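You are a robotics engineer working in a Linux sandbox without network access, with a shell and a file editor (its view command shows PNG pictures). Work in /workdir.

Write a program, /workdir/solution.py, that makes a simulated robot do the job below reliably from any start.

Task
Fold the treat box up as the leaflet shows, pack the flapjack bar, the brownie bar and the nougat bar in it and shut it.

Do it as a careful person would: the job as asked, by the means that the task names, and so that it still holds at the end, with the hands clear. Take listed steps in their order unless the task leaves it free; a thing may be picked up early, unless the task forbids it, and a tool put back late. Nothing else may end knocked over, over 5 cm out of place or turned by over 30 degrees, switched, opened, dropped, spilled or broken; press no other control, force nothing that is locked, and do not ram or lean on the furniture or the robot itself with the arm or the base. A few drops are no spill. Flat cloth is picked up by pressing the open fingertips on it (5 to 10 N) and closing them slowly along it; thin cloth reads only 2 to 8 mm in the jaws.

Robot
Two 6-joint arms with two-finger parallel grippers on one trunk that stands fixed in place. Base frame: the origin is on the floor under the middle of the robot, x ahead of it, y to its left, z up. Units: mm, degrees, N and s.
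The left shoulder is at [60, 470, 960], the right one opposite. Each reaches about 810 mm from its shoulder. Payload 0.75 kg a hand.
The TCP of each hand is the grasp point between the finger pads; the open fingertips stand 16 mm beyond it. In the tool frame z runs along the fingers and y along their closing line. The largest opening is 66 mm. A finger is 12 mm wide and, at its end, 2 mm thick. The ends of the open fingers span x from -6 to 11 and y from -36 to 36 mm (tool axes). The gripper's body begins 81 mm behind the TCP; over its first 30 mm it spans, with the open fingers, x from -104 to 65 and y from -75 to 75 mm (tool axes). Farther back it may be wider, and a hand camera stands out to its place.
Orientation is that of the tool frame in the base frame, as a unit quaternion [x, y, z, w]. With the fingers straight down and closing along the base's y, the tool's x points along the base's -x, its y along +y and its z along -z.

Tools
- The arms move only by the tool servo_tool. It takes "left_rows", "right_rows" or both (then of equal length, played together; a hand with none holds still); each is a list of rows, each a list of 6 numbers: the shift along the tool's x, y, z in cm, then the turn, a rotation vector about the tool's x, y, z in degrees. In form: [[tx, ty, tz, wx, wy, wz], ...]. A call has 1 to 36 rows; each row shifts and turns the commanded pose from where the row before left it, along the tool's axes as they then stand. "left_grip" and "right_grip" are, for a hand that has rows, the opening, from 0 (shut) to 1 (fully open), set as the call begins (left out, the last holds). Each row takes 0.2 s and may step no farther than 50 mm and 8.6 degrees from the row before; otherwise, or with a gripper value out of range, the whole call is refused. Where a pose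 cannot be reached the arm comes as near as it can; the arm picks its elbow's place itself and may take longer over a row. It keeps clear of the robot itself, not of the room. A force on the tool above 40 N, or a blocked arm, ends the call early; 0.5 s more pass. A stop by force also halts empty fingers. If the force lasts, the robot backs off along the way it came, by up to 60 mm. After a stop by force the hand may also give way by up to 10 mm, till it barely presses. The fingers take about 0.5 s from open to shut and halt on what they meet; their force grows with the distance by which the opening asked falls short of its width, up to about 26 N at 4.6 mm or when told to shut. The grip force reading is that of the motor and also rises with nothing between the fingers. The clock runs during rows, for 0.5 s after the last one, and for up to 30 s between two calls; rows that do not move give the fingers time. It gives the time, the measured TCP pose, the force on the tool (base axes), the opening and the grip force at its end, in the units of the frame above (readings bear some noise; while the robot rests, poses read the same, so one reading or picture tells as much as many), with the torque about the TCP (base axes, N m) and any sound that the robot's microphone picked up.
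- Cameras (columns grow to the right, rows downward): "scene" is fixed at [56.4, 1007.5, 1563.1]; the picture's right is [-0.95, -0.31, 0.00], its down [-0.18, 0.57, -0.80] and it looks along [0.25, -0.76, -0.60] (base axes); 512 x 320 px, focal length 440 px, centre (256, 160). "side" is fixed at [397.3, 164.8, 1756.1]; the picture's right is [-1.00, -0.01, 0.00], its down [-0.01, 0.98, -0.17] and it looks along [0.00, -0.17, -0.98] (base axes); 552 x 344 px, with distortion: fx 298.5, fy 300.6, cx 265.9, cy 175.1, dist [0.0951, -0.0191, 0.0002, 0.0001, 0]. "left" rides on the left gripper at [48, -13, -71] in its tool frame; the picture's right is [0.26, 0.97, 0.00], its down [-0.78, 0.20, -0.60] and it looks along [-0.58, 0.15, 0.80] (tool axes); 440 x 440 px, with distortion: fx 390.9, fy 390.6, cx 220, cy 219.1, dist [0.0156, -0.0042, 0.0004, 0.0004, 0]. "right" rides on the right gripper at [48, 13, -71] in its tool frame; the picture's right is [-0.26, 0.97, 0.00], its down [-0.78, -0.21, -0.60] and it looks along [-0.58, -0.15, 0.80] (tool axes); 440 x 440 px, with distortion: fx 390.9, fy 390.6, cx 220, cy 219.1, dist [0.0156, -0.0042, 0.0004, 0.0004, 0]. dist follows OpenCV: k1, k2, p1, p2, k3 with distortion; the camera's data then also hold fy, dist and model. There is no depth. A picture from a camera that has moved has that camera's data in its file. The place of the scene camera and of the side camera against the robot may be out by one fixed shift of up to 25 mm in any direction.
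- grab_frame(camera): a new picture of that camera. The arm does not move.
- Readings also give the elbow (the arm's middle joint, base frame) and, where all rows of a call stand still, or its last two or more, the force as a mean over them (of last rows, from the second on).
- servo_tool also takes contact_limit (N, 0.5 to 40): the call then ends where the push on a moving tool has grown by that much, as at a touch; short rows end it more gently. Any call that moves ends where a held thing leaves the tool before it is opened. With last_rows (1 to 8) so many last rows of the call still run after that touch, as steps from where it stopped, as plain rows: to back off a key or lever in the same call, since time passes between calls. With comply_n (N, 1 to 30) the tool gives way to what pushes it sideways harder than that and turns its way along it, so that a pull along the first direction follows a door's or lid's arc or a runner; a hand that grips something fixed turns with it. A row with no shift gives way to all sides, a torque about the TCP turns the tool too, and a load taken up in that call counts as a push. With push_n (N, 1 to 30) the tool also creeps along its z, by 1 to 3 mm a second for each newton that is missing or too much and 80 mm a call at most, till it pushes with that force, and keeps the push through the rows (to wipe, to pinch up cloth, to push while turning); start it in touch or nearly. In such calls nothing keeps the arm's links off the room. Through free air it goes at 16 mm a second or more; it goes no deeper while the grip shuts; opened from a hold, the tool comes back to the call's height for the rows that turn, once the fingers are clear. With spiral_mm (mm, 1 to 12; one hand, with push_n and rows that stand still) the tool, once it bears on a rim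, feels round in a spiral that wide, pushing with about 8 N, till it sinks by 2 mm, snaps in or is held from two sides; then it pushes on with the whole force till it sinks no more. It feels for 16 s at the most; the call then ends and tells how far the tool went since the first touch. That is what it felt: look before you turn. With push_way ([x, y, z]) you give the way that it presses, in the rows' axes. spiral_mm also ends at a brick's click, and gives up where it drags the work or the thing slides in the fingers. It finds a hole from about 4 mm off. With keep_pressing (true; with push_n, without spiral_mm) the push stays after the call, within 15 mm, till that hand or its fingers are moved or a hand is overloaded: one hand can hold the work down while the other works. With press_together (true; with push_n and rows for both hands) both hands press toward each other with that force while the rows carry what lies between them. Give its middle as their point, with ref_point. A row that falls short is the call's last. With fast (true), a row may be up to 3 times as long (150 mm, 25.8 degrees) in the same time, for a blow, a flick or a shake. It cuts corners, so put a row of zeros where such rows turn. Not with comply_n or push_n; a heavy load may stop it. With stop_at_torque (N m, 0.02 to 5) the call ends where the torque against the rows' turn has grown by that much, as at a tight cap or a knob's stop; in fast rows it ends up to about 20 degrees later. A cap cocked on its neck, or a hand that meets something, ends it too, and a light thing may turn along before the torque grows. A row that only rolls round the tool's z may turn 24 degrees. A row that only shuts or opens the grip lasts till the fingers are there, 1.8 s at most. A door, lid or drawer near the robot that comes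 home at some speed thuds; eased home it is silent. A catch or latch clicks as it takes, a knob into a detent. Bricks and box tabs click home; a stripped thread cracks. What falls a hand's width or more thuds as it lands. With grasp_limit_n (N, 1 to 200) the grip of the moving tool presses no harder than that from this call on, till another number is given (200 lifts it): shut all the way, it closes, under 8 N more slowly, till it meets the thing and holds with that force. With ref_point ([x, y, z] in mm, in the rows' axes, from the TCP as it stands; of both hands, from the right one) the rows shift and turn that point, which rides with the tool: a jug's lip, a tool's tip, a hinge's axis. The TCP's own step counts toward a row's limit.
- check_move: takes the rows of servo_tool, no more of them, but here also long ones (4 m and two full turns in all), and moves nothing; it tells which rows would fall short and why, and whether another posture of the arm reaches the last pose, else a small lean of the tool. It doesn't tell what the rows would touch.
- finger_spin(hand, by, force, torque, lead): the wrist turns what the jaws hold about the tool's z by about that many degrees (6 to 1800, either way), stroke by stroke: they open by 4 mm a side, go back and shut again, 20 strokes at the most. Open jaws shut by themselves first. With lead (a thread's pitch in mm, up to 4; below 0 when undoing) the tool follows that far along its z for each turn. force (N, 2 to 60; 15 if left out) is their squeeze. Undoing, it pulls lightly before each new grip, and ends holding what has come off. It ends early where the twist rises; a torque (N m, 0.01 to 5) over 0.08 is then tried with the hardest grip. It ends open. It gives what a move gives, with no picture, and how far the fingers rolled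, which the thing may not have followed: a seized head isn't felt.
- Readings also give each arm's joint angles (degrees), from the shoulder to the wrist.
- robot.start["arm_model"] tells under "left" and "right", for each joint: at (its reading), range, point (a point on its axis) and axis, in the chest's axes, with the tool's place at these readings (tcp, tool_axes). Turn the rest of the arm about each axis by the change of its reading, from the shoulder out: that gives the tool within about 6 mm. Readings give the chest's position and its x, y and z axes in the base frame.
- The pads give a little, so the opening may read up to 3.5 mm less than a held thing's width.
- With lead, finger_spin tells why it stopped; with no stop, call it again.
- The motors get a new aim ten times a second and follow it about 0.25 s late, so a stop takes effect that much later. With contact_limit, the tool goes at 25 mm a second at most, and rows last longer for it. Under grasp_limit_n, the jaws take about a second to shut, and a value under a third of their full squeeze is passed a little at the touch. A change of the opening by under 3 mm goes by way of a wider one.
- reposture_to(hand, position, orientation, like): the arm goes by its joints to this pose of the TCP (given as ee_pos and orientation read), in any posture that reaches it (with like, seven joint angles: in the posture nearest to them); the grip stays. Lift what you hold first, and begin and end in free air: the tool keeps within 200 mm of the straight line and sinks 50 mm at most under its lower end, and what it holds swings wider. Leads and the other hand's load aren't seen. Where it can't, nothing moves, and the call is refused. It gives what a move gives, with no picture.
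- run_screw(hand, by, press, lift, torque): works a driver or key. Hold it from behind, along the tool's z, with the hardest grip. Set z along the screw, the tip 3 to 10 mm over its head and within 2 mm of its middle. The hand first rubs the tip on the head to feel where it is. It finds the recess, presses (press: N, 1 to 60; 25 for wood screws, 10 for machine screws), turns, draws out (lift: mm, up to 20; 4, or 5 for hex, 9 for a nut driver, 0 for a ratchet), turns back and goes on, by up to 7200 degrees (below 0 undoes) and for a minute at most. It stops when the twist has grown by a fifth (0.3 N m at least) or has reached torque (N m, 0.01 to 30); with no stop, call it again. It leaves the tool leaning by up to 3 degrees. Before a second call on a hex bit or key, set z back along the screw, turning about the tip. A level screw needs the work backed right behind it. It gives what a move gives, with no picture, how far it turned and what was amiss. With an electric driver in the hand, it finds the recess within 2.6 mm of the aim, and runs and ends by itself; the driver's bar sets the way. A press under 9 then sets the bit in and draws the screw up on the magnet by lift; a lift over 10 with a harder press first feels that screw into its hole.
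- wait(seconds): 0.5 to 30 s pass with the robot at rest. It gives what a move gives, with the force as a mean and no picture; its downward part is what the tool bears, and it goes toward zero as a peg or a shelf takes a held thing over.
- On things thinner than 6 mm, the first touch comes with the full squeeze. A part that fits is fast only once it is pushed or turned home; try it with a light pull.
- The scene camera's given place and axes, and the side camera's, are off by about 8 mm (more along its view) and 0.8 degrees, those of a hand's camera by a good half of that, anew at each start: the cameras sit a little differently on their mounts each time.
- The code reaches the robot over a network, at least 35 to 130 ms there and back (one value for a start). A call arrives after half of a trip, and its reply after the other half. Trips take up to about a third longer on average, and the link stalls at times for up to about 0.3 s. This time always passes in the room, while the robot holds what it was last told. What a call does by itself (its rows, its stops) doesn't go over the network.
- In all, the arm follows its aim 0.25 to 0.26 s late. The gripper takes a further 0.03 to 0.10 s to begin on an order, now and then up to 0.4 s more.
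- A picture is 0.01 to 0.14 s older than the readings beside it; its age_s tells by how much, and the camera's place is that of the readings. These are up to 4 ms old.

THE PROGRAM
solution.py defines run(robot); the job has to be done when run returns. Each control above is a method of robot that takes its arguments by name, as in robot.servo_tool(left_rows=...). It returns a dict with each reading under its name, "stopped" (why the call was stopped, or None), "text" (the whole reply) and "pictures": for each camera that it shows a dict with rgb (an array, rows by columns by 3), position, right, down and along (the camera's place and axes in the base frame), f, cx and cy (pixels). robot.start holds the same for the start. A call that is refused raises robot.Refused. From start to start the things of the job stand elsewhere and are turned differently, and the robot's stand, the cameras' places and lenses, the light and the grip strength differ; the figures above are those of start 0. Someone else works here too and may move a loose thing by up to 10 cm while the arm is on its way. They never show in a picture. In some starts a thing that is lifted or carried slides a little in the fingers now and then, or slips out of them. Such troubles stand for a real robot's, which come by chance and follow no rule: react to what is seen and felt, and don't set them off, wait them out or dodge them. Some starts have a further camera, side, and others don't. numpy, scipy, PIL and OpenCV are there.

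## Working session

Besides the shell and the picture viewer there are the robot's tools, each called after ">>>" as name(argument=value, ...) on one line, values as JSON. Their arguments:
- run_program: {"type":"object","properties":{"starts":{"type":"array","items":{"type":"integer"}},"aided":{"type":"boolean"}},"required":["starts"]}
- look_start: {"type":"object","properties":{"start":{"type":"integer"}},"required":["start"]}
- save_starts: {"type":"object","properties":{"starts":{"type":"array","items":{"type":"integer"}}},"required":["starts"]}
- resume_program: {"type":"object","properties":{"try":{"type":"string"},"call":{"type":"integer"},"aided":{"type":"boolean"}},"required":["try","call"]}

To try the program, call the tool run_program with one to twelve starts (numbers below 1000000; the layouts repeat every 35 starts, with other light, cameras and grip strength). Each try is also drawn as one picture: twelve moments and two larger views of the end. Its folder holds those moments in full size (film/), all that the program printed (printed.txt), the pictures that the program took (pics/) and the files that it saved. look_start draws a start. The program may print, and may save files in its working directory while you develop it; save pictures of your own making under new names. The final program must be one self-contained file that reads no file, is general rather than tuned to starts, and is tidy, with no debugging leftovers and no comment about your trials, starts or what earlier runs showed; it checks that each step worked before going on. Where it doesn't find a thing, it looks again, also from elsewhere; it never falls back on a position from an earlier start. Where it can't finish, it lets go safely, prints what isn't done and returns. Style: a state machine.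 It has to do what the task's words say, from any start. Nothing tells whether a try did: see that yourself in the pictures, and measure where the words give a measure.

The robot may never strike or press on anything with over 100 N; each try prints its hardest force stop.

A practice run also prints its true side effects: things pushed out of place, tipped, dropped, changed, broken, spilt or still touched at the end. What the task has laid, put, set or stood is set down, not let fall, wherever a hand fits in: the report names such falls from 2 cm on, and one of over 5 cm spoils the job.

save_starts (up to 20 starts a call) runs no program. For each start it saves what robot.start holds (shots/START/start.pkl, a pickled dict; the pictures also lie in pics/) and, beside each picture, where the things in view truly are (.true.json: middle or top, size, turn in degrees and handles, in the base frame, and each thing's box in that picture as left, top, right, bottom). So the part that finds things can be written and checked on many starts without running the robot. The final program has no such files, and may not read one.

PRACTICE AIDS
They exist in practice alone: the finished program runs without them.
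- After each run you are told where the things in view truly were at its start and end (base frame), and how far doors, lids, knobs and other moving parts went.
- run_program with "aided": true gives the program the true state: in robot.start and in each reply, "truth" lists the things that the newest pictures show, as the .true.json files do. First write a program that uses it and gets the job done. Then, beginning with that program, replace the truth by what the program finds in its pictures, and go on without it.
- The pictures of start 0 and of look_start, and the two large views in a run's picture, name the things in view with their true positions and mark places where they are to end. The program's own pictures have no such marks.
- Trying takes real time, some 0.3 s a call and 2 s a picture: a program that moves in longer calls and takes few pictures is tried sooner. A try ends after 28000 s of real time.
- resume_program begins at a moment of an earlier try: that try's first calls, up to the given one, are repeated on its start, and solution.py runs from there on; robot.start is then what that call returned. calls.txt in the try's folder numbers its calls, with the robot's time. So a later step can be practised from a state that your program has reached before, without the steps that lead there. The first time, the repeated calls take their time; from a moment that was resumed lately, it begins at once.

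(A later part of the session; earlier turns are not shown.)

>>> run_program(starts=[75,88,93,108,79,92,96,101,91,82], aided=true)

```text
start 75: the program ran to its end; ended at 268 s after 101 calls; force stops 0; side effects: none; picture: runs/083_start75/film.png
truly, at the start (base frame, mm): treat box middle [397.0, 81.0, 741.0], turned 25.0 degrees; flapjack bar middle [319.0, -250.0, 750.0], turned -113.0 degrees; treat box inside top [397.0, 82.0, 743.0], turned 25.0 degrees; brownie bar middle [427.0, -321.0, 750.0], turned 6.0 degrees; nougat bar middle [548.0, -175.0, 749.0], turned -38.0 degrees; treat box left side middle [289.0, 29.0, 741.0], turned to 0.0 degrees (shut 90.0, open 0.0); treat box left front ear middle [337.0, -73.0, 741.0], turned to -0.0 degrees (shut 90.0, open 0.0); treat box left back ear middle [241.0, 128.0, 741.0], turned to 0.0 degrees (shut 90.0, open 0.0); treat box front wall middle [445.0, -19.0, 741.0], turned to -0.0 degrees (shut 90.0, open 0.0); treat box back wall middle [350.0, 181.0, 741.0], turned to -0.0 degrees (shut 90.0, open 0.0); treat box inner wall middle [468.0, -68.0, 741.0], turned to -0.0 degrees (shut 90.0, open 0.0); treat box wall top middle [457.0, -44.0, 741.0], turned to -0.0 degrees (shut 90.0, open 0.0); treat box left lid wing middle [203.0, 231.0, 741.0], turned to 0.0 degrees (shut 90.0, open 0.0); treat box right side middle [506.0, 133.0, 741.0], turned to 0.0 degrees (shut 90.0, open 0.0); treat box lid middle [304.0, 276.0, 741.0], turned to -0.0 degrees (shut 90.0, open 0.0); treat box right front ear middle [555.0, 31.0, 741.0], turned to -0.0 degrees (shut 90.0, open 0.0)
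truly, at the end (base frame, mm): treat box middle [397.0, 81.0, 741.0], turned 25.0 degrees; flapjack bar middle [319.0, -250.0, 750.0], turned -113.0 degrees; treat box inside top [397.0, 82.0, 743.0], turned 25.0 degrees; brownie bar middle [427.0, -321.0, 750.0], turned 6.0 degrees; nougat bar middle [548.0, -175.0, 749.0], turned -38.0 degrees; thumb screw middle [465.0, 465.0, 763.0], turned 90.0 degrees; thumb screw middle [525.0, 465.0, 763.0], turned 90.0 degrees; treat box right lid wing middle [403.0, 326.0, 741.0], turned to 0.0 degrees (shut 90.0, open 0.0); treat box right back ear middle [459.0, 232.0, 741.0], turned to 0.0 degrees (shut 90.0, open 0.0); parts pad middle [465.0, 540.0, 750.0], turned -90.0 degrees; camera cover middle [493.0, 570.0, 755.0], turned -90.0 degrees; face plate middle [390.0, 570.0, 761.0], turned -90.0 degrees; treat box lid middle [304.0, 276.0, 741.0], turned to -0.0 degrees (shut 90.0, open 0.0); treat box lid flap middle [261.0, 367.0, 741.0], turned to 0.0 degrees (shut 90.0, open 0.0); treat box back wall middle [350.0, 181.0, 741.0], turned to -0.0 degrees (shut 90.0, open 0.0); treat box right side middle [506.0, 133.0, 741.0], turned to 0.0 degrees (shut 90.0, open 0.0)
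truly, parts that move: treat box left side turns from 90 (shut) to 0 (open) degrees: 0 at the start, 0 to 0 on the way, 0 at the end; treat box left front ear turns from 90 (shut) to 0 (open) degrees: -0 at the start, -0 to -0 on the way, -0 at the end; treat box left back ear turns from 90 (shut) to 0 (open) degrees: 0 at the start, 0 to 0 on the way, 0 at the end; treat box front wall turns from 90 (shut) to 0 (open) degrees: -0 at the start, -0 to -0 on the way, -0 at the end; treat box back wall turns from 90 (shut) to 0 (open) degrees: -0 at the start, -0 to -0 on the way, -0 at the end; treat box inner wall turns from 90 (shut) to 0 (open) degrees: -0 at the start, -0 to -0 on the way, -0 at the end; treat box wall top turns from 90 (shut) to 0 (open) degrees: -0 at the start, -0 to -0 on the way, -0 at the end; treat box left lid wing turns from 90 (shut) to 0 (open) degrees: 0 at the start, 0 to 0 on the way, 0 at the end

start 88: the program ran to its end; ended at 266 s after 106 calls; force stops 0; side effects: none; picture: runs/083_start88/film.png
truly, at the start (base frame, mm): treat box middle [386.0, 141.0, 741.0], turned 7.0 degrees; flapjack bar middle [341.0, -172.0, 750.0], turned -80.0 degrees; treat box inside top [386.0, 143.0, 743.0], turned 7.0 degrees; brownie bar middle [421.0, -136.0, 750.0], turned 88.0 degrees; nougat bar middle [553.0, -154.0, 749.0], turned -87.0 degrees; treat box inner wall middle [406.0, -23.0, 741.0], turned to -0.0 degrees (shut 90.0, open 0.0); treat box wall top middle [403.0, 4.0, 741.0], turned to -0.0 degrees (shut 90.0, open 0.0); treat box left side middle [266.0, 126.0, 741.0], turned to 0.0 degrees (shut 90.0, open 0.0); treat box front wall middle [399.0, 31.0, 741.0], turned to -0.0 degrees (shut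 90.0, open 0.0); treat box left front ear middle [280.0, 15.0, 741.0], turned to -0.0 degrees (shut 90.0, open 0.0); treat box back wall middle [372.0, 251.0, 741.0], turned to -0.0 degrees (shut 90.0, open 0.0); treat box left back ear middle [253.0, 236.0, 741.0], turned to 0.0 degrees (shut 90.0, open 0.0); treat box right side middle [506.0, 156.0, 741.0], turned to 0.0 degrees (shut 90.0, open 0.0); treat box right front ear middle [519.0, 44.0, 741.0], turned to -0.0 degrees (shut 90.0, open 0.0); treat box right back ear middle [492.0, 265.0, 741.0], turned to 0.0 degrees (shut 90.0, open 0.0); treat box lid middle [360.0, 356.0, 741.0], turned to 0.0 degrees (shut 90.0, open 0.0)
truly, at the end (base frame, mm): treat box middle [386.0, 141.0, 741.0], turned 7.0 degrees; flapjack bar middle [341.0, -172.0, 750.0], turned -80.0 degrees; treat box inside top [386.0, 143.0, 743.0], turned 7.0 degrees; brownie bar middle [421.0, -136.0, 750.0], turned 88.0 degrees; nougat bar middle [553.0, -154.0, 749.0], turned -87.0 degrees; treat box right lid wing middle [469.0, 372.0, 741.0], turned to 0.0 degrees (shut 90.0, open 0.0); treat box right back ear middle [492.0, 265.0, 741.0], turned to 0.0 degrees (shut 90.0, open 0.0); treat box lid middle [360.0, 356.0, 741.0], turned to 0.0 degrees (shut 90.0, open 0.0); thumb screw middle [465.0, 565.0, 763.0], turned 90.0 degrees; thumb screw middle [525.0, 565.0, 763.0], turned 90.0 degrees; treat box lid flap middle [347.0, 456.0, 741.0], turned to 0.0 degrees (shut 90.0, open 0.0); treat box back wall middle [372.0, 251.0, 741.0], turned to -0.0 degrees (shut 90.0, open 0.0); treat box right side middle [506.0, 156.0, 741.0], turned to 0.0 degrees (shut 90.0, open 0.0); treat box left lid wing middle [249.0, 345.0, 741.0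], turned to 0.0 degrees (shut 90.0, open 0.0); parts pad middle [465.0, 640.0, 750.0], turned -90.0 degrees; box leaflet middle [775.0, 173.0, 873.0], turned -92.0 degrees
truly, parts that move: treat box inner wall turns from 90 (shut) to 0 (open) degrees: -0 at the start, -0 to -0 on the way, -0 at the end; treat box wall top turns from 90 (shut) to 0 (open) degrees: -0 at the start, -0 to -0 on the way, -0 at the end; treat box left side turns from 90 (shut) to 0 (open) degrees: 0 at the start, 0 to 0 on the way, 0 at the end; treat box front wall turns from 90 (shut) to 0 (open) degrees: -0 at the start, -0 to -0 on the way, -0 at the end; treat box left front ear turns from 90 (shut) to 0 (open) degrees: -0 at the start, -0 to -0 on the way, -0 at the end; treat box back wall turns from 90 (shut) to 0 (open) degrees: -0 at the start, -0 to -0 on the way, -0 at the end; treat box left back ear turns from 90 (shut) to 0 (open) degrees: 0 at the start, 0 to 0 on the way, 0 at the end; treat box right side turns from 90 (shut) to 0 (open) degrees: 0 at the start, 0 to 0 on the way, 0 at the end

start 93: the program ran to its end; ended at 268 s after 103 calls; force stops 0; side effects: none; picture: runs/083_start93/film.png
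truly, at the start (base frame, mm): treat box middle [376.0, -62.0, 742.0], turned 12.0 degrees; flapjack bar middle [305.0, -243.0, 753.0], turned 55.0 degrees; treat box inside top [376.0, -60.0, 743.0], turned 12.0 degrees; brownie bar middle [461.0, -236.0, 753.0], turned 105.0 degrees; nougat bar middle [628.0, -263.0, 749.0], turned -112.0 degrees; treat box back wall middle [354.0, 47.0, 741.0], turned to 0.0 degrees (shut 90.0, open 0.0); treat box left back ear middle [236.0, 22.0, 741.0], turned to 0.0 degrees (shut 90.0, open 0.0); treat box right back ear middle [472.0, 71.0, 741.0], turned to 0.0 degrees (shut 90.0, open 0.0); treat box left side middle [258.0, -86.0, 742.0], turned to 0.0 degrees (shut 90.0, open 0.0); treat box lid middle [332.0, 150.0, 741.0], turned to 0.0 degrees (shut 90.0, open 0.0); treat box inner wall middle [410.0, -223.0, 741.0], turned to 0.0 degrees (shut 90.0, open 0.0); treat box right side middle [494.0, -37.0, 742.0], turned to -0.0 degrees (shut 90.0, open 0.0); treat box wall top middle [404.0, -197.0, 742.0], turned to -0.0 degrees (shut 90.0, open 0.0); treat box left lid wing middle [223.0, 131.0, 741.0], turned to 0.0 degrees (shut 90.0, open 0.0); treat box left front ear middle [281.0, -196.0, 741.0], turned to -0.0 degrees (shut 90.0, open 0.0); treat box right lid wing middle [440.0, 176.0, 741.0], turned to 0.0 degrees (shut 90.0, open 0.0)
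truly, at the end (base frame, mm): treat box middle [376.0, -62.0, 742.0], turned 12.0 degrees; flapjack bar middle [305.0, -243.0, 753.0], turned 55.0 degrees; treat box inside top [376.0, -60.0, 743.0], turned 12.0 degrees; brownie bar middle [461.0, -236.0, 753.0], turned 105.0 degrees; nougat bar middle [628.0, -263.0, 749.0], turned -112.0 degrees; thumb screw middle [475.0, 465.0, 763.0], turned 90.0 degrees; thumb screw middle [415.0, 465.0, 763.0], turned 90.0 degrees; parts pad middle [415.0, 540.0, 750.0], turned -90.0 degrees; camera cover middle [443.0, 570.0, 755.0], turned -90.0 degrees; treat box right lid wing middle [440.0, 176.0, 741.0], turned to 0.0 degrees (shut 90.0, open 0.0); face plate middle [340.0, 570.0, 761.0], turned -90.0 degrees; treat box lid flap middle [312.0, 249.0, 741.0], turned to 0.0 degrees (shut 90.0, open 0.0); treat box lid middle [332.0, 150.0, 741.0], turned to 0.0 degrees (shut 90.0, open 0.0); treat box right back ear middle [472.0, 71.0, 741.0], turned to 0.0 degrees (shut 90.0, open 0.0); treat box inner wall middle [410.0, -223.0, 741.0], turned to 0.0 degrees (shut 90.0, open 0.0)
truly, parts that move: treat box back wall turns from 90 (shut) to 0 (open) degrees: 0 at the start, 0 to 0 on the way, 0 at the end; treat box left back ear turns from 90 (shut) to 0 (open) degrees: 0 at the start, 0 to 0 on the way, 0 at the end; treat box right back ear turns from 90 (shut) to 0 (open) degrees: 0 at the start, 0 to 0 on the way, 0 at the end; treat box left side turns from 90 (shut) to 0 (open) degrees: 0 at the start, 0 to 0 on the way, 0 at the end; treat box lid turns from 90 (shut) to 0 (open) degrees: 0 at the start, 0 to 0 on the way, 0 at the end; treat box inner wall turns from 90 (shut) to 0 (open) degrees: 0 at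 the start, 0 to 0 on the way, 0 at the end; treat box right side turns from 90 (shut) to 0 (open) degrees: -0 at the start, -0 to -0 on the way, -0 at the end; treat box wall top turns from 90 (shut) to 0 (open) degrees: -0 at the start, -0 to -0 on the way, -0 at the end

start 108: the program ran to its end; ended at 262 s after 105 calls; force stops 0; side effects: none; picture: runs/083_start108/film.png
truly, at the start (base frame, mm): treat box middle [417.0, 235.0, 742.0], turned 18.0 degrees; flapjack bar middle [399.0, -23.0, 750.0], turned -167.0 degrees; treat box inside top [417.0, 236.0, 743.0], turned 18.0 degrees; brownie bar middle [568.0, -5.0, 750.0], turned -160.0 degrees; nougat bar middle [588.0, -110.0, 749.0], turned -131.0 degrees; treat box left side middle [303.0, 197.0, 742.0], turned to 0.0 degrees (shut 90.0, open 0.0); treat box left back ear middle [268.0, 302.0, 742.0], turned to 0.0 degrees (shut 90.0, open 0.0); treat box back wall middle [383.0, 340.0, 742.0], turned to 0.5 degrees (shut 90.0, open 0.0); treat box left front ear middle [338.0, 90.0, 742.0], turned to 0.2 degrees (shut 90.0, open 0.0); treat box front wall middle [452.0, 129.0, 742.0], turned to 0.1 degrees (shut 90.0, open 0.0); treat box wall top middle [460.0, 103.0, 742.0], turned to 0.1 degrees (shut 90.0, open 0.0); treat box inner wall middle [469.0, 78.0, 742.0], turned to 0.1 degrees (shut 90.0, open 0.0); treat box right side middle [532.0, 272.0, 742.0], turned to -0.0 degrees (shut 90.0, open 0.0); treat box left lid wing middle [244.0, 409.0, 744.0], turned to -0.0 degrees (shut 90.0, open 0.0); treat box lid middle [350.0, 440.0, 744.0], turned to 0.9 degrees (shut 90.0, open 0.0); treat box right back ear middle [497.0, 377.0, 742.0], turned to -0.0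 degrees (shut 90.0, open 0.0)
truly, at the end (base frame, mm): treat box middle [417.0, 235.0, 742.0], turned 18.0 degrees; flapjack bar middle [399.0, -23.0, 750.0], turned -167.0 degrees; treat box inside top [417.0, 236.0, 743.0], turned 18.0 degrees; brownie bar middle [568.0, -5.0, 750.0], turned -160.0 degrees; nougat bar middle [588.0, -110.0, 749.0], turned -131.0 degrees; treat box right back ear middle [497.0, 377.0, 742.0], turned to -0.0 degrees (shut 90.0, open 0.0); treat box right lid wing middle [454.0, 478.0, 744.0], turned to -0.0 degrees (shut 90.0, open 0.0); treat box back wall middle [383.0, 340.0, 742.0], turned to 0.5 degrees (shut 90.0, open 0.0); treat box right side middle [532.0, 272.0, 742.0], turned to -0.0 degrees (shut 90.0, open 0.0); treat box lid middle [350.0, 440.0, 744.0], turned to 0.9 degrees (shut 90.0, open 0.0); thumb screw middle [465.0, 615.0, 763.0], turned 90.0 degrees; thumb screw middle [525.0, 615.0, 763.0], turned 90.0 degrees; treat box lid flap middle [318.0, 536.0, 746.0], turned to 0.0 degrees (shut 90.0, open 0.0); treat box right front ear middle [567.0, 166.0, 741.0], turned to 0.0 degrees (shut 90.0, open 0.0); treat box left back ear middle [268.0, 302.0, 742.0], turned to 0.0 degrees (shut 90.0, open 0.0); treat box left lid wing middle [244.0, 409.0, 744.0], turned to -0.0 degrees (shut 90.0, open 0.0)
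truly, parts that move: treat box left side turns from 90 (shut) to 0 (open) degrees: 0 at the start, 0 to 0 on the way, 0 at the end; treat box left back ear turns from 90 (shut) to 0 (open) degrees: 0 at the start, 0 to 0 on the way, 0 at the end; treat box back wall turns from 90 (shut) to 0 (open) degrees: 0.5 at the start, 0.5 to 0.5 on the way, 0.5 at the end; treat box left front ear turns from 90 (shut) to 0 (open) degrees: 0.2 at the start, 0.2 to 0.2 on the way, 0.2 at the end; treat box front wall turns from 90 (shut) to 0 (open) degrees: 0.1 at the start, 0.1 to 0.1 on the way, 0.1 at the end; treat box wall top turns from 90 (shut) to 0 (open) degrees: 0.1 at the start, 0.1 to 0.1 on the way, 0.1 at the end; treat box inner wall turns from 90 (shut) to 0 (open) degrees: 0.1 at the start, 0.1 to 0.1 on the way, 0.1 at the end; treat box right side turns from 90 (shut) to 0 (open) degrees: -0 at the start, -0 to -0 on the way, -0 at the end

start 79: the program ran to its end; ended at 306 s after 114 calls; force stops 0; side effects: none; picture: runs/083_start79/film.png
truly, at the start (base frame, mm): treat box middle [406.0, 39.0, 741.0], turned 31.0 degrees; flapjack bar middle [317.0, -278.0, 750.0], turned 64.0 degrees; treat box inside top [405.0, 40.0, 743.0], turned 31.0 degrees; brownie bar middle [458.0, -238.0, 750.0], turned 166.0 degrees; nougat bar middle [658.0, -259.0, 749.0], turned 110.0 degrees; treat box left back ear middle [246.0, 71.0, 741.0], turned to 0.0 degrees (shut 90.0, open 0.0); treat box left side middle [302.0, -24.0, 741.0], turned to 0.0 degrees (shut 90.0, open 0.0); treat box back wall middle [349.0, 134.0, 741.0], turned to -0.0 degrees (shut 90.0, open 0.0); treat box inner wall middle [491.0, -103.0, 741.0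], turned to -0.0 degrees (shut 90.0, open 0.0); treat box left front ear middle [361.0, -120.0, 741.0], turned to -0.0 degrees (shut 90.0, open 0.0); treat box left lid wing middle [198.0, 169.0, 741.0], turned to 0.0 degrees (shut 90.0, open 0.0); treat box wall top middle [477.0, -80.0, 741.0], turned to -0.0 degrees (shut 90.0, open 0.0); treat box lid middle [294.0, 224.0, 741.0], turned to -0.0 degrees (shut 90.0, open 0.0); treat box front wall middle [463.0, -56.0, 741.0], turned to -0.0 degrees (shut 90.0, open 0.0); treat box right back ear middle [452.0, 195.0, 741.0], turned to 0.0 degrees (shut 90.0, open 0.0); treat box right side middle [509.0, 101.0, 741.0], turned to 0.0 degrees (shut 90.0, open 0.0)
truly, at the end (base frame, mm): treat box middle [406.0, 39.0, 741.0], turned 31.0 degrees; flapjack bar middle [317.0, -278.0, 750.0], turned 64.0 degrees; treat box inside top [405.0, 40.0, 743.0], turned 31.0 degrees; brownie bar middle [458.0, -238.0, 750.0], turned 166.0 degrees; nougat bar middle [658.0, -259.0, 749.0], turned 110.0 degrees; thumb screw middle [465.0, 465.0, 763.0], turned 90.0 degrees; thumb screw middle [525.0, 465.0, 763.0], turned 90.0 degrees; treat box right lid wing middle [387.0, 284.0, 741.0], turned to 0.0 degrees (shut 90.0, open 0.0); parts pad middle [465.0, 540.0, 750.0], turned -90.0 degrees; camera cover middle [493.0, 570.0, 755.0], turned -90.0 degrees; face plate middle [390.0, 570.0, 761.0], turned -90.0 degrees; treat box right back ear middle [452.0, 195.0, 741.0], turned to 0.0 degrees (shut 90.0, open 0.0); treat box lid middle [294.0, 224.0, 741.0], turned to -0.0 degrees (shut 90.0, open 0.0); treat box lid flap middle [242.0, 310.0, 741.0], turned to 0.0 degrees (shut 90.0, open 0.0); treat box right side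 middle [509.0, 101.0, 741.0], turned to 0.0 degrees (shut 90.0, open 0.0); treat box back wall middle [349.0, 134.0, 741.0], turned to -0.0 degrees (shut 90.0, open 0.0)
truly, parts that move: treat box left back ear turns from 90 (shut) to 0 (open) degrees: 0 at the start, 0 to 0 on the way, 0 at the end; treat box left side turns from 90 (shut) to 0 (open) degrees: 0 at the start, 0 to 0 on the way, 0 at the end; treat box back wall turns from 90 (shut) to 0 (open) degrees: -0 at the start, -0 to -0 on the way, -0 at the end; treat box inner wall turns from 90 (shut) to 0 (open) degrees: -0 at the start, -0 to -0 on the way, -0 at the end; treat box left front ear turns from 90 (shut) to 0 (open) degrees: -0 at the start, -0 to -0 on the way, -0 at the end; treat box left lid wing turns from 90 (shut) to 0 (open) degrees: 0 at the start, 0 to 0 on the way, 0 at the end; treat box wall top turns from 90 (shut) to 0 (open) degrees: -0 at the start, -0 to -0 on the way, -0 at the end; treat box lid turns from 90 (shut) to 0 (open) degrees: -0 at the start, -0 to -0 on the way, -0 at the end

start 92: the program ran to its end; ended at 202 s after 87 calls; force stops 0; side effects: none; picture: runs/083_start92/film.png
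truly, at the start (base frame, mm): treat box middle [399.0, 7.0, 741.0], turned 28.0 degrees; flapjack bar middle [331.0, -263.0, 750.0], turned -86.0 degrees; treat box inside top [399.0, 8.0, 743.0], turned 28.0 degrees; brownie bar middle [425.0, -260.0, 750.0], turned 133.0 degrees; nougat bar middle [626.0, -301.0, 749.0], turned -122.0 degrees; treat box back wall middle [347.0, 105.0, 741.0], turned to -0.0 degrees (shut 90.0, open 0.0); treat box left side middle [293.0, -50.0, 741.0], turned to 0.0 degrees (shut 90.0, open 0.0); treat box left back ear middle [241.0, 48.0, 741.0], turned to 0.0 degrees (shut 90.0, open 0.0); treat box right side middle [506.0, 64.0, 741.0], turned to 0.0 degrees (shut 90.0, open 0.0); treat box right back ear middle [454.0, 161.0, 741.0], turned to 0.0 degrees (shut 90.0, open 0.0); treat box front wall middle [452.0, -91.0, 741.0], turned to -0.0 degrees (shut 90.0, open 0.0); treat box lid middle [298.0, 198.0, 741.0], turned to -0.0 degrees (shut 90.0, open 0.0); treat box left lid wing middle [199.0, 149.0, 741.0], turned to 0.0 degrees (shut 90.0, open 0.0); treat box left front ear middle [346.0, -149.0, 741.0], turned to -0.0 degrees (shut 90.0, open 0.0); treat box wall top middle [464.0, -115.0, 741.0], turned to -0.0 degrees (shut 90.0, open 0.0); treat box right lid wing middle [394.0, 253.0, 741.0], turned to 0.0 degrees (shut 90.0, open 0.0)
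truly, at the end (base frame, mm): treat box middle [399.0, 7.0, 741.0], turned 28.0 degrees; flapjack bar middle [331.0, -263.0, 750.0], turned -86.0 degrees; treat box inside top [399.0, 8.0, 743.0], turned 28.0 degrees; brownie bar middle [425.0, -260.0, 750.0], turned 133.0 degrees; nougat bar middle [626.0, -301.0, 749.0], turned -122.0 degrees; thumb screw middle [465.0, 465.0, 763.0], turned 90.0 degrees; thumb screw middle [525.0, 465.0, 763.0], turned 90.0 degrees; parts pad middle [465.0, 540.0, 750.0], turned -90.0 degrees; treat box right lid wing middle [394.0, 253.0, 741.0], turned to 0.0 degrees (shut 90.0, open 0.0); camera cover middle [493.0, 570.0, 755.0], turned -90.0 degrees; face plate middle [390.0, 570.0, 761.0], turned -90.0 degrees; treat box right back ear middle [454.0, 161.0, 741.0], turned to 0.0 degrees (shut 90.0, open 0.0); treat box lid flap middle [250.0, 287.0, 741.0], turned to 0.0 degrees (shut 90.0, open 0.0); treat box lid middle [298.0, 198.0, 741.0], turned to -0.0 degrees (shut 90.0, open 0.0); treat box back wall middle [347.0, 105.0, 741.0], turned to -0.0 degrees (shut 90.0, open 0.0); treat box right side middle [506.0, 64.0, 741.0], turned to 0.0 degrees (shut 90.0, open 0.0)
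truly, parts that move: treat box back wall turns from 90 (shut) to 0 (open) degrees: -0 at the start, -0 to -0 on the way, -0 at the end; treat box left side turns from 90 (shut) to 0 (open) degrees: 0 at the start, 0 to 0 on the way, 0 at the end; treat box left back ear turns from 90 (shut) to 0 (open) degrees: 0 at the start, 0 to 0 on the way, 0 at the end; treat box right side turns from 90 (shut) to 0 (open) degrees: 0 at the start, 0 to 0 on the way, 0 at the end; treat box right back ear turns from 90 (shut) to 0 (open) degrees: 0 at the start, 0 to 0 on the way, 0 at the end; treat box front wall turns from 90 (shut) to 0 (open) degrees: -0 at the start, -0 to -0 on the way, -0 at the end; treat box lid turns from 90 (shut) to 0 (open) degrees: -0 at the start, -0 to -0 on the way, -0 at the end; treat box left lid wing turns from 90 (shut) to 0 (open) degrees: 0 at the start, 0 to 0 on the way, 0 at the end

start 96: the program ran to its end; ended at 201 s after 86 calls; force stops 0; side effects: none; picture: runs/083_start96/film.png
truly, at the start (base frame, mm): treat box middle [389.0, 29.0, 741.0], turned 23.0 degrees; flapjack bar middle [499.0, -267.0, 750.0], turned 180.0 degrees; treat box inside top [389.0, 31.0, 743.0], turned 23.0 degrees; brownie bar middle [655.0, -262.0, 750.0], turned -20.0 degrees; nougat bar middle [520.0, -172.0, 749.0], turned -168.0 degrees; treat box back wall middle [346.0, 131.0, 741.0], turned to -0.0 degrees (shut 90.0, open 0.0); treat box inner wall middle [453.0, -123.0, 741.0], turned to -0.0 degrees (shut 90.0, open 0.0); treat box left side middle [278.0, -18.0, 741.0], turned to 0.0 degrees (shut 90.0, open 0.0); treat box left front ear middle [322.0, -121.0, 741.0], turned to -0.0 degrees (shut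 90.0, open 0.0); treat box left back ear middle [235.0, 84.0, 741.0], turned to 0.0 degrees (shut 90.0, open 0.0); treat box wall top middle [443.0, -98.0, 741.0], turned to -0.0 degrees (shut 90.0, open 0.0); treat box front wall middle [432.0, -73.0, 741.0], turned to -0.0 degrees (shut 90.0, open 0.0); treat box right side middle [500.0, 76.0, 741.0], turned to 0.0 degrees (shut 90.0, open 0.0); treat box right back ear middle [457.0, 178.0, 741.0], turned to 0.0 degrees (shut 90.0, open 0.0); treat box lid middle [305.0, 228.0, 741.0], turned to -0.0 degrees (shut 90.0, open 0.0); treat box left lid wing middle [202.0, 188.0, 741.0], turned to 0.0 degrees (shut 90.0, open 0.0)
truly, at the end (base frame, mm): treat box middle [389.0, 29.0, 741.0], turned 23.0 degrees; flapjack bar middle [499.0, -267.0, 750.0], turned 180.0 degrees; treat box inside top [389.0, 31.0, 743.0], turned 23.0 degrees; brownie bar middle [655.0, -262.0, 750.0], turned -20.0 degrees; nougat bar middle [520.0, -172.0, 749.0], turned -168.0 degrees; thumb screw middle [465.0, 515.0, 763.0], turned 90.0 degrees; thumb screw middle [525.0, 515.0, 763.0], turned 90.0 degrees; treat box right lid wing middle [406.0, 274.0, 741.0], turned to 0.0 degrees (shut 90.0, open 0.0); treat box right back ear middle [457.0, 178.0, 741.0], turned to 0.0 degrees (shut 90.0, open 0.0); parts pad middle [465.0, 590.0, 750.0], turned -90.0 degrees; camera cover middle [493.0, 620.0, 755.0], turned -90.0 degrees; treat box lid flap middle [266.0, 322.0, 741.0], turned to 0.0 degrees (shut 90.0, open 0.0); treat box lid middle [305.0, 228.0, 741.0], turned to -0.0 degrees (shut 90.0, open 0.0); face plate middle [390.0, 620.0, 761.0], turned -90.0 degrees; treat box back wall middle [346.0, 131.0, 741.0], turned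 to -0.0 degrees (shut 90.0, open 0.0); treat box right side middle [500.0, 76.0, 741.0], turned to 0.0 degrees (shut 90.0, open 0.0)
truly, parts that move: treat box back wall turns from 90 (shut) to 0 (open) degrees: -0 at the start, -0 to -0 on the way, -0 at the end; treat box inner wall turns from 90 (shut) to 0 (open) degrees: -0 at the start, -0 to -0 on the way, -0 at the end; treat box left side turns from 90 (shut) to 0 (open) degrees: 0 at the start, 0 to 0 on the way, 0 at the end; treat box left front ear turns from 90 (shut) to 0 (open) degrees: -0 at the start, -0 to -0 on the way, -0 at the end; treat box left back ear turns from 90 (shut) to 0 (open) degrees: 0 at the start, 0 to 0 on the way, 0 at the end; treat box wall top turns from 90 (shut) to 0 (open) degrees: -0 at the start, -0 to -0 on the way, -0 at the end; treat box front wall turns from 90 (shut) to 0 (open) degrees: -0 at the start, -0 to -0 on the way, -0 at the end; treat box right side turns from 90 (shut) to 0 (open) degrees: 0 at the start, 0 to 0 on the way, 0 at the end

start 101: the program ran to its end; ended at 283 s after 111 calls; force stops 0; side effects: none; picture: runs/083_start101/film.png
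truly, at the start (base frame, mm): treat box middle [400.0, 112.0, 741.0], turned -12.0 degrees; flapjack bar middle [290.0, -172.0, 750.0], turned -91.0 degrees; treat box inside top [400.0, 113.0, 743.0], turned -12.0 degrees; brownie bar middle [417.0, -170.0, 750.0], turned -114.0 degrees; nougat bar middle [546.0, -222.0, 749.0], turned 148.0 degrees; treat box left side middle [282.0, 137.0, 741.0], turned to 0.0 degrees (shut 90.0, open 0.0); treat box left front ear middle [258.0, 27.0, 741.0], turned to -0.0 degrees (shut 90.0, open 0.0); treat box front wall middle [376.0, 3.0, 741.0], turned to -0.0 degrees (shut 90.0, open 0.0); treat box wall top middle [371.0, -23.0, 741.0], turned to -0.0 degrees (shut 90.0, open 0.0); treat box inner wall middle [365.0, -50.0, 741.0], turned to 0.0 degrees (shut 90.0, open 0.0); treat box left back ear middle [305.0, 245.0, 741.0], turned to 0.0 degrees (shut 90.0, open 0.0); treat box back wall middle [423.0, 220.0, 741.0], turned to -0.0 degrees (shut 90.0, open 0.0); treat box right front ear middle [494.0, -23.0, 741.0], turned to -0.0 degrees (shut 90.0, open 0.0); treat box right side middle [518.0, 87.0, 741.0], turned to 0.0 degrees (shut 90.0, open 0.0); treat box left lid wing middle [337.0, 349.0, 741.0], turned to 0.0 degrees (shut 90.0, open 0.0); treat box right back ear middle [540.0, 194.0, 741.0], turned to 0.0 degrees (shut 90.0, open 0.0)
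truly, at the end (base frame, mm): treat box middle [400.0, 112.0, 741.0], turned -12.0 degrees; flapjack bar middle [290.0, -172.0, 750.0], turned -91.0 degrees; treat box inside top [400.0, 113.0, 743.0], turned -12.0 degrees; brownie bar middle [417.0, -170.0, 750.0], turned -114.0 degrees; nougat bar middle [546.0, -222.0, 749.0], turned 148.0 degrees; treat box lid flap middle [466.0, 422.0, 741.0], turned to 0.0 degrees (shut 90.0, open 0.0); thumb screw middle [475.0, 515.0, 763.0], turned 90.0 degrees; treat box lid middle [445.0, 323.0, 741.0], turned to 0.0 degrees (shut 90.0, open 0.0); thumb screw middle [415.0, 515.0, 763.0], turned 90.0 degrees; treat box right lid wing middle [554.0, 303.0, 741.0], turned to 0.0 degrees (shut 90.0, open 0.0); treat box left lid wing middle [337.0, 349.0, 741.0], turned to 0.0 degrees (shut 90.0, open 0.0); treat box back wall middle [423.0, 220.0, 741.0], turned to -0.0 degrees (shut 90.0, open 0.0); treat box right back ear middle [540.0, 194.0, 741.0], turned to 0.0 degrees (shut 90.0, open 0.0); parts pad middle [415.0, 590.0, 750.0], turned -90.0 degrees; treat box left back ear middle [305.0, 245.0, 741.0], turned to 0.0 degrees (shut 90.0, open 0.0); camera cover middle [443.0, 620.0, 755.0], turned -90.0 degrees
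truly, parts that move: treat box left side turns from 90 (shut) to 0 (open) degrees: 0 at the start, 0 to 0 on the way, 0 at the end; treat box left front ear turns from 90 (shut) to 0 (open) degrees: -0 at the start, -0 to -0 on the way, -0 at the end; treat box front wall turns from 90 (shut) to 0 (open) degrees: -0 at the start, -0 to -0 on the way, -0 at the end; treat box wall top turns from 90 (shut) to 0 (open) degrees: -0 at the start, -0 to -0 on the way, -0 at the end; treat box inner wall turns from 90 (shut) to 0 (open) degrees: 0 at the start, 0 to 0 on the way, 0 at the end; treat box left back ear turns from 90 (shut) to 0 (open) degrees: 0 at the start, 0 to 0 on the way, 0 at the end; treat box back wall turns from 90 (shut) to 0 (open) degrees: -0 at the start, -0 to -0 on the way, -0 at the end; treat box right front ear turns from 90 (shut) to 0 (open) degrees: -0 at the start, -0 to -0 on the way, -0 at the end

start 91: the program ran to its end; ended at 418 s after 176 calls; force stops 0; side effects: none; picture: runs/083_start91/film.png
truly, at the start (base frame, mm): treat box middle [473.0, 37.0, 741.0], turned 6.0 degrees; flapjack bar middle [315.0, -100.0, 750.0], turned -79.0 degrees; treat box inside top [473.0, 38.0, 743.0], turned 6.0 degrees; brownie bar middle [476.0, -128.0, 753.0], turned 135.0 degrees; nougat bar middle [611.0, -134.0, 751.0], turned -144.0 degrees; treat box left back ear middle [341.0, 133.0, 741.0], turned to 0.0 degrees (shut 90.0, open 0.0); treat box left side middle [353.0, 23.0, 741.0], turned to -0.0 degrees (shut 90.0, open 0.0); treat box back wall middle [461.0, 147.0, 741.0], turned to 0.0 degrees (shut 90.0, open 0.0); treat box left lid wing middle [339.0, 243.0, 741.0], turned to 0.0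 degrees (shut 90.0, open 0.0); treat box lid middle [449.0, 252.0, 741.0], turned to 0.0 degrees (shut 90.0, open 0.0); treat box left front ear middle [365.0, -88.0, 742.0], turned to -0.0 degrees (shut 90.0, open 0.0); treat box front wall middle [485.0, -73.0, 741.0], turned to -0.0 degrees (shut 90.0, open 0.0); treat box right back ear middle [580.0, 159.0, 741.0], turned to 0.0 degrees (shut 90.0, open 0.0); treat box wall top middle [488.0, -101.0, 741.0], turned to -0.0 degrees (shut 90.0, open 0.0); treat box right side middle [593.0, 50.0, 741.0], turned to 0.0 degrees (shut 90.0, open 0.0); treat box lid flap middle [438.0, 352.0, 741.0], turned to 0.0 degrees (shut 90.0, open 0.0)
truly, at the end (base frame, mm): treat box middle [473.0, 37.0, 741.0], turned 6.0 degrees; flapjack bar middle [315.0, -100.0, 750.0], turned -79.0 degrees; treat box inside top [473.0, 38.0, 743.0], turned 6.0 degrees; brownie bar middle [476.0, -128.0, 753.0], turned 135.0 degrees; nougat bar middle [611.0, -134.0, 751.0], turned -144.0 degrees; treat box lid flap middle [438.0, 352.0, 741.0], turned to 0.0 degrees (shut 90.0, open 0.0); treat box right lid wing middle [559.0, 267.0, 741.0], turned to 0.0 degrees (shut 90.0, open 0.0); treat box lid middle [449.0, 252.0, 741.0], turned to 0.0 degrees (shut 90.0, open 0.0); thumb screw middle [465.0, 565.0, 763.0], turned 90.0 degrees; thumb screw middle [525.0, 565.0, 763.0], turned 90.0 degrees; treat box left lid wing middle [339.0, 243.0, 741.0], turned to 0.0 degrees (shut 90.0, open 0.0); treat box back wall middle [461.0, 147.0, 741.0], turned to 0.0 degrees (shut 90.0, open 0.0); treat box right back ear middle [580.0, 159.0, 741.0], turned to 0.0 degrees (shut 90.0, open 0.0); parts pad middle [465.0, 640.0, 750.0], turned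 -90.0 degrees; box leaflet middle [742.0, 147.0, 873.0], turned -91.0 degrees; camera cover middle [493.0, 670.0, 755.0], turned -90.0 degrees
truly, parts that move: treat box left back ear turns from 90 (shut) to 0 (open) degrees: 0 at the start, 0 to 0 on the way, 0 at the end; treat box left side turns from 90 (shut) to 0 (open) degrees: -0 at the start, -0 to -0 on the way, -0 at the end; treat box back wall turns from 90 (shut) to 0 (open) degrees: 0 at the start, 0 to 0 on the way, 0 at the end; treat box left lid wing turns from 90 (shut) to 0 (open) degrees: 0 at the start, 0 to 0 on the way, 0 at the end; treat box lid turns from 90 (shut) to 0 (open) degrees: 0 at the start, 0 to 0 on the way, 0 at the end; treat box left front ear turns from 90 (shut) to 0 (open) degrees: -0 at the start, -0 to -0 on the way, -0 at the end; treat box front wall turns from 90 (shut) to 0 (open) degrees: -0 at the start, -0 to -0 on the way, -0 at the end; treat box right back ear turns from 90 (shut) to 0 (open) degrees: 0 at the start, 0 to 0 on the way, 0 at the end
In survey: the views of the blank disagree.

start 82: the program ran to its end; ended at 189 s after 89 calls; force stops 0; side effects: none; picture: runs/083_start82/film.png
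truly, at the start (base frame, mm): treat box middle [475.0, 251.0, 742.0], turned -14.0 degrees; flapjack bar middle [356.0, -125.0, 750.0], turned 160.0 degrees; treat box inside top [475.0, 253.0, 743.0], turned -14.0 degrees; brownie bar middle [563.0, 14.0, 750.0], turned 25.0 degrees; nougat bar middle [498.0, -97.0, 749.0], turned 27.0 degrees; treat box inner wall middle [435.0, 91.0, 742.0], turned to 0.0 degrees (shut 90.0, open 0.0); treat box wall top middle [442.0, 117.0, 742.0], turned to -0.0 degrees (shut 90.0, open 0.0); treat box front wall middle [448.0, 144.0, 742.0], turned to -0.1 degrees (shut 90.0, open 0.0); treat box left side middle [358.0, 280.0, 742.0], turned to -0.0 degrees (shut 90.0, open 0.0); treat box left front ear middle [331.0, 171.0, 742.0], turned to -0.0 degrees (shut 90.0, open 0.0); treat box left back ear middle [385.0, 387.0, 742.0], turned to 0.0 degrees (shut 90.0, open 0.0); treat box back wall middle [502.0, 359.0, 742.0], turned to -0.0 degrees (shut 90.0, open 0.0); treat box right front ear middle [565.0, 113.0, 742.0], turned to -0.0 degrees (shut 90.0, open 0.0); treat box left lid wing middle [421.0, 491.0, 742.0], turned to 0.0 degrees (shut 90.0, open 0.0); treat box lid middle [527.0, 461.0, 741.0], turned to 0.0 degrees (shut 90.0, open 0.0); treat box right side middle [592.0, 222.0, 742.0], turned to -0.0 degrees (shut 90.0, open 0.0)
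truly, at the end (base frame, mm): treat box middle [475.0, 251.0, 742.0], turned -14.0 degrees; flapjack bar middle [356.0, -125.0, 750.0], turned 160.0 degrees; treat box inside top [475.0, 253.0, 743.0], turned -14.0 degrees; brownie bar middle [563.0, 14.0, 750.0], turned 25.0 degrees; nougat bar middle [498.0, -97.0, 749.0], turned 27.0 degrees; treat box back wall middle [502.0, 359.0, 742.0], turned to -0.0 degrees (shut 90.0, open 0.0); treat box lid middle [527.0, 461.0, 741.0], turned to 0.0 degrees (shut 90.0, open 0.0); treat box left back ear middle [385.0, 387.0, 742.0], turned to 0.0 degrees (shut 90.0, open 0.0); treat box left lid wing middle [421.0, 491.0, 742.0], turned to 0.0 degrees (shut 90.0, open 0.0); treat box right back ear middle [619.0, 329.0, 742.0], turned to 0.0 degrees (shut 90.0, open 0.0); treat box right lid wing middle [635.0, 438.0, 741.0], turned to 0.0 degrees (shut 90.0, open 0.0); treat box left side middle [358.0, 280.0, 742.0], turned to -0.0 degrees (shut 90.0, open 0.0); treat box right side middle [592.0, 222.0, 742.0], turned to -0.0 degrees (shut 90.0, open 0.0); treat box lid flap middle [552.0, 559.0, 742.0], turned to 0.1 degrees (shut 90.0, open 0.0); box leaflet middle [765.0, 237.0, 873.0], turned -88.0 degrees; treat box front wall middle [448.0, 144.0, 742.0], turned to -0.1 degrees (shut 90.0, open 0.0)
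truly, parts that move: treat box inner wall turns from 90 (shut) to 0 (open) degrees: 0 at the start, 0 to 0 on the way, 0 at the end; treat box wall top turns from 90 (shut) to 0 (open) degrees: -0 at the start, -0 to -0 on the way, -0 at the end; treat box front wall turns from 90 (shut) to 0 (open) degrees: -0.1 at the start, -0.1 to -0.1 on the way, -0.1 at the end; treat box left side turns from 90 (shut) to 0 (open) degrees: -0 at the start, -0 to -0 on the way, -0 at the end; treat box left front ear turns from 90 (shut) to 0 (open) degrees: -0 at the start, -0 to -0 on the way, -0 at the end; treat box left back ear turns from 90 (shut) to 0 (open) degrees: 0 at the start, 0 to 0 on the way, 0 at the end; treat box back wall turns from 90 (shut) to 0 (open) degrees: -0 at the start, -0 to -0 on the way, -0 at the end; treat box right front ear turns from 90 (shut) to 0 (open) degrees: -0 at the start, -0 to -0 on the way, -0 at the end
```

```bash
cd /workdir; for d in runs/082_*; do echo $d; grep -v '^##' $d/out.txt | cut -c1-260; done
```

```text
runs/082_*grep: runs/082_*/out.txt: No such file or directory
```

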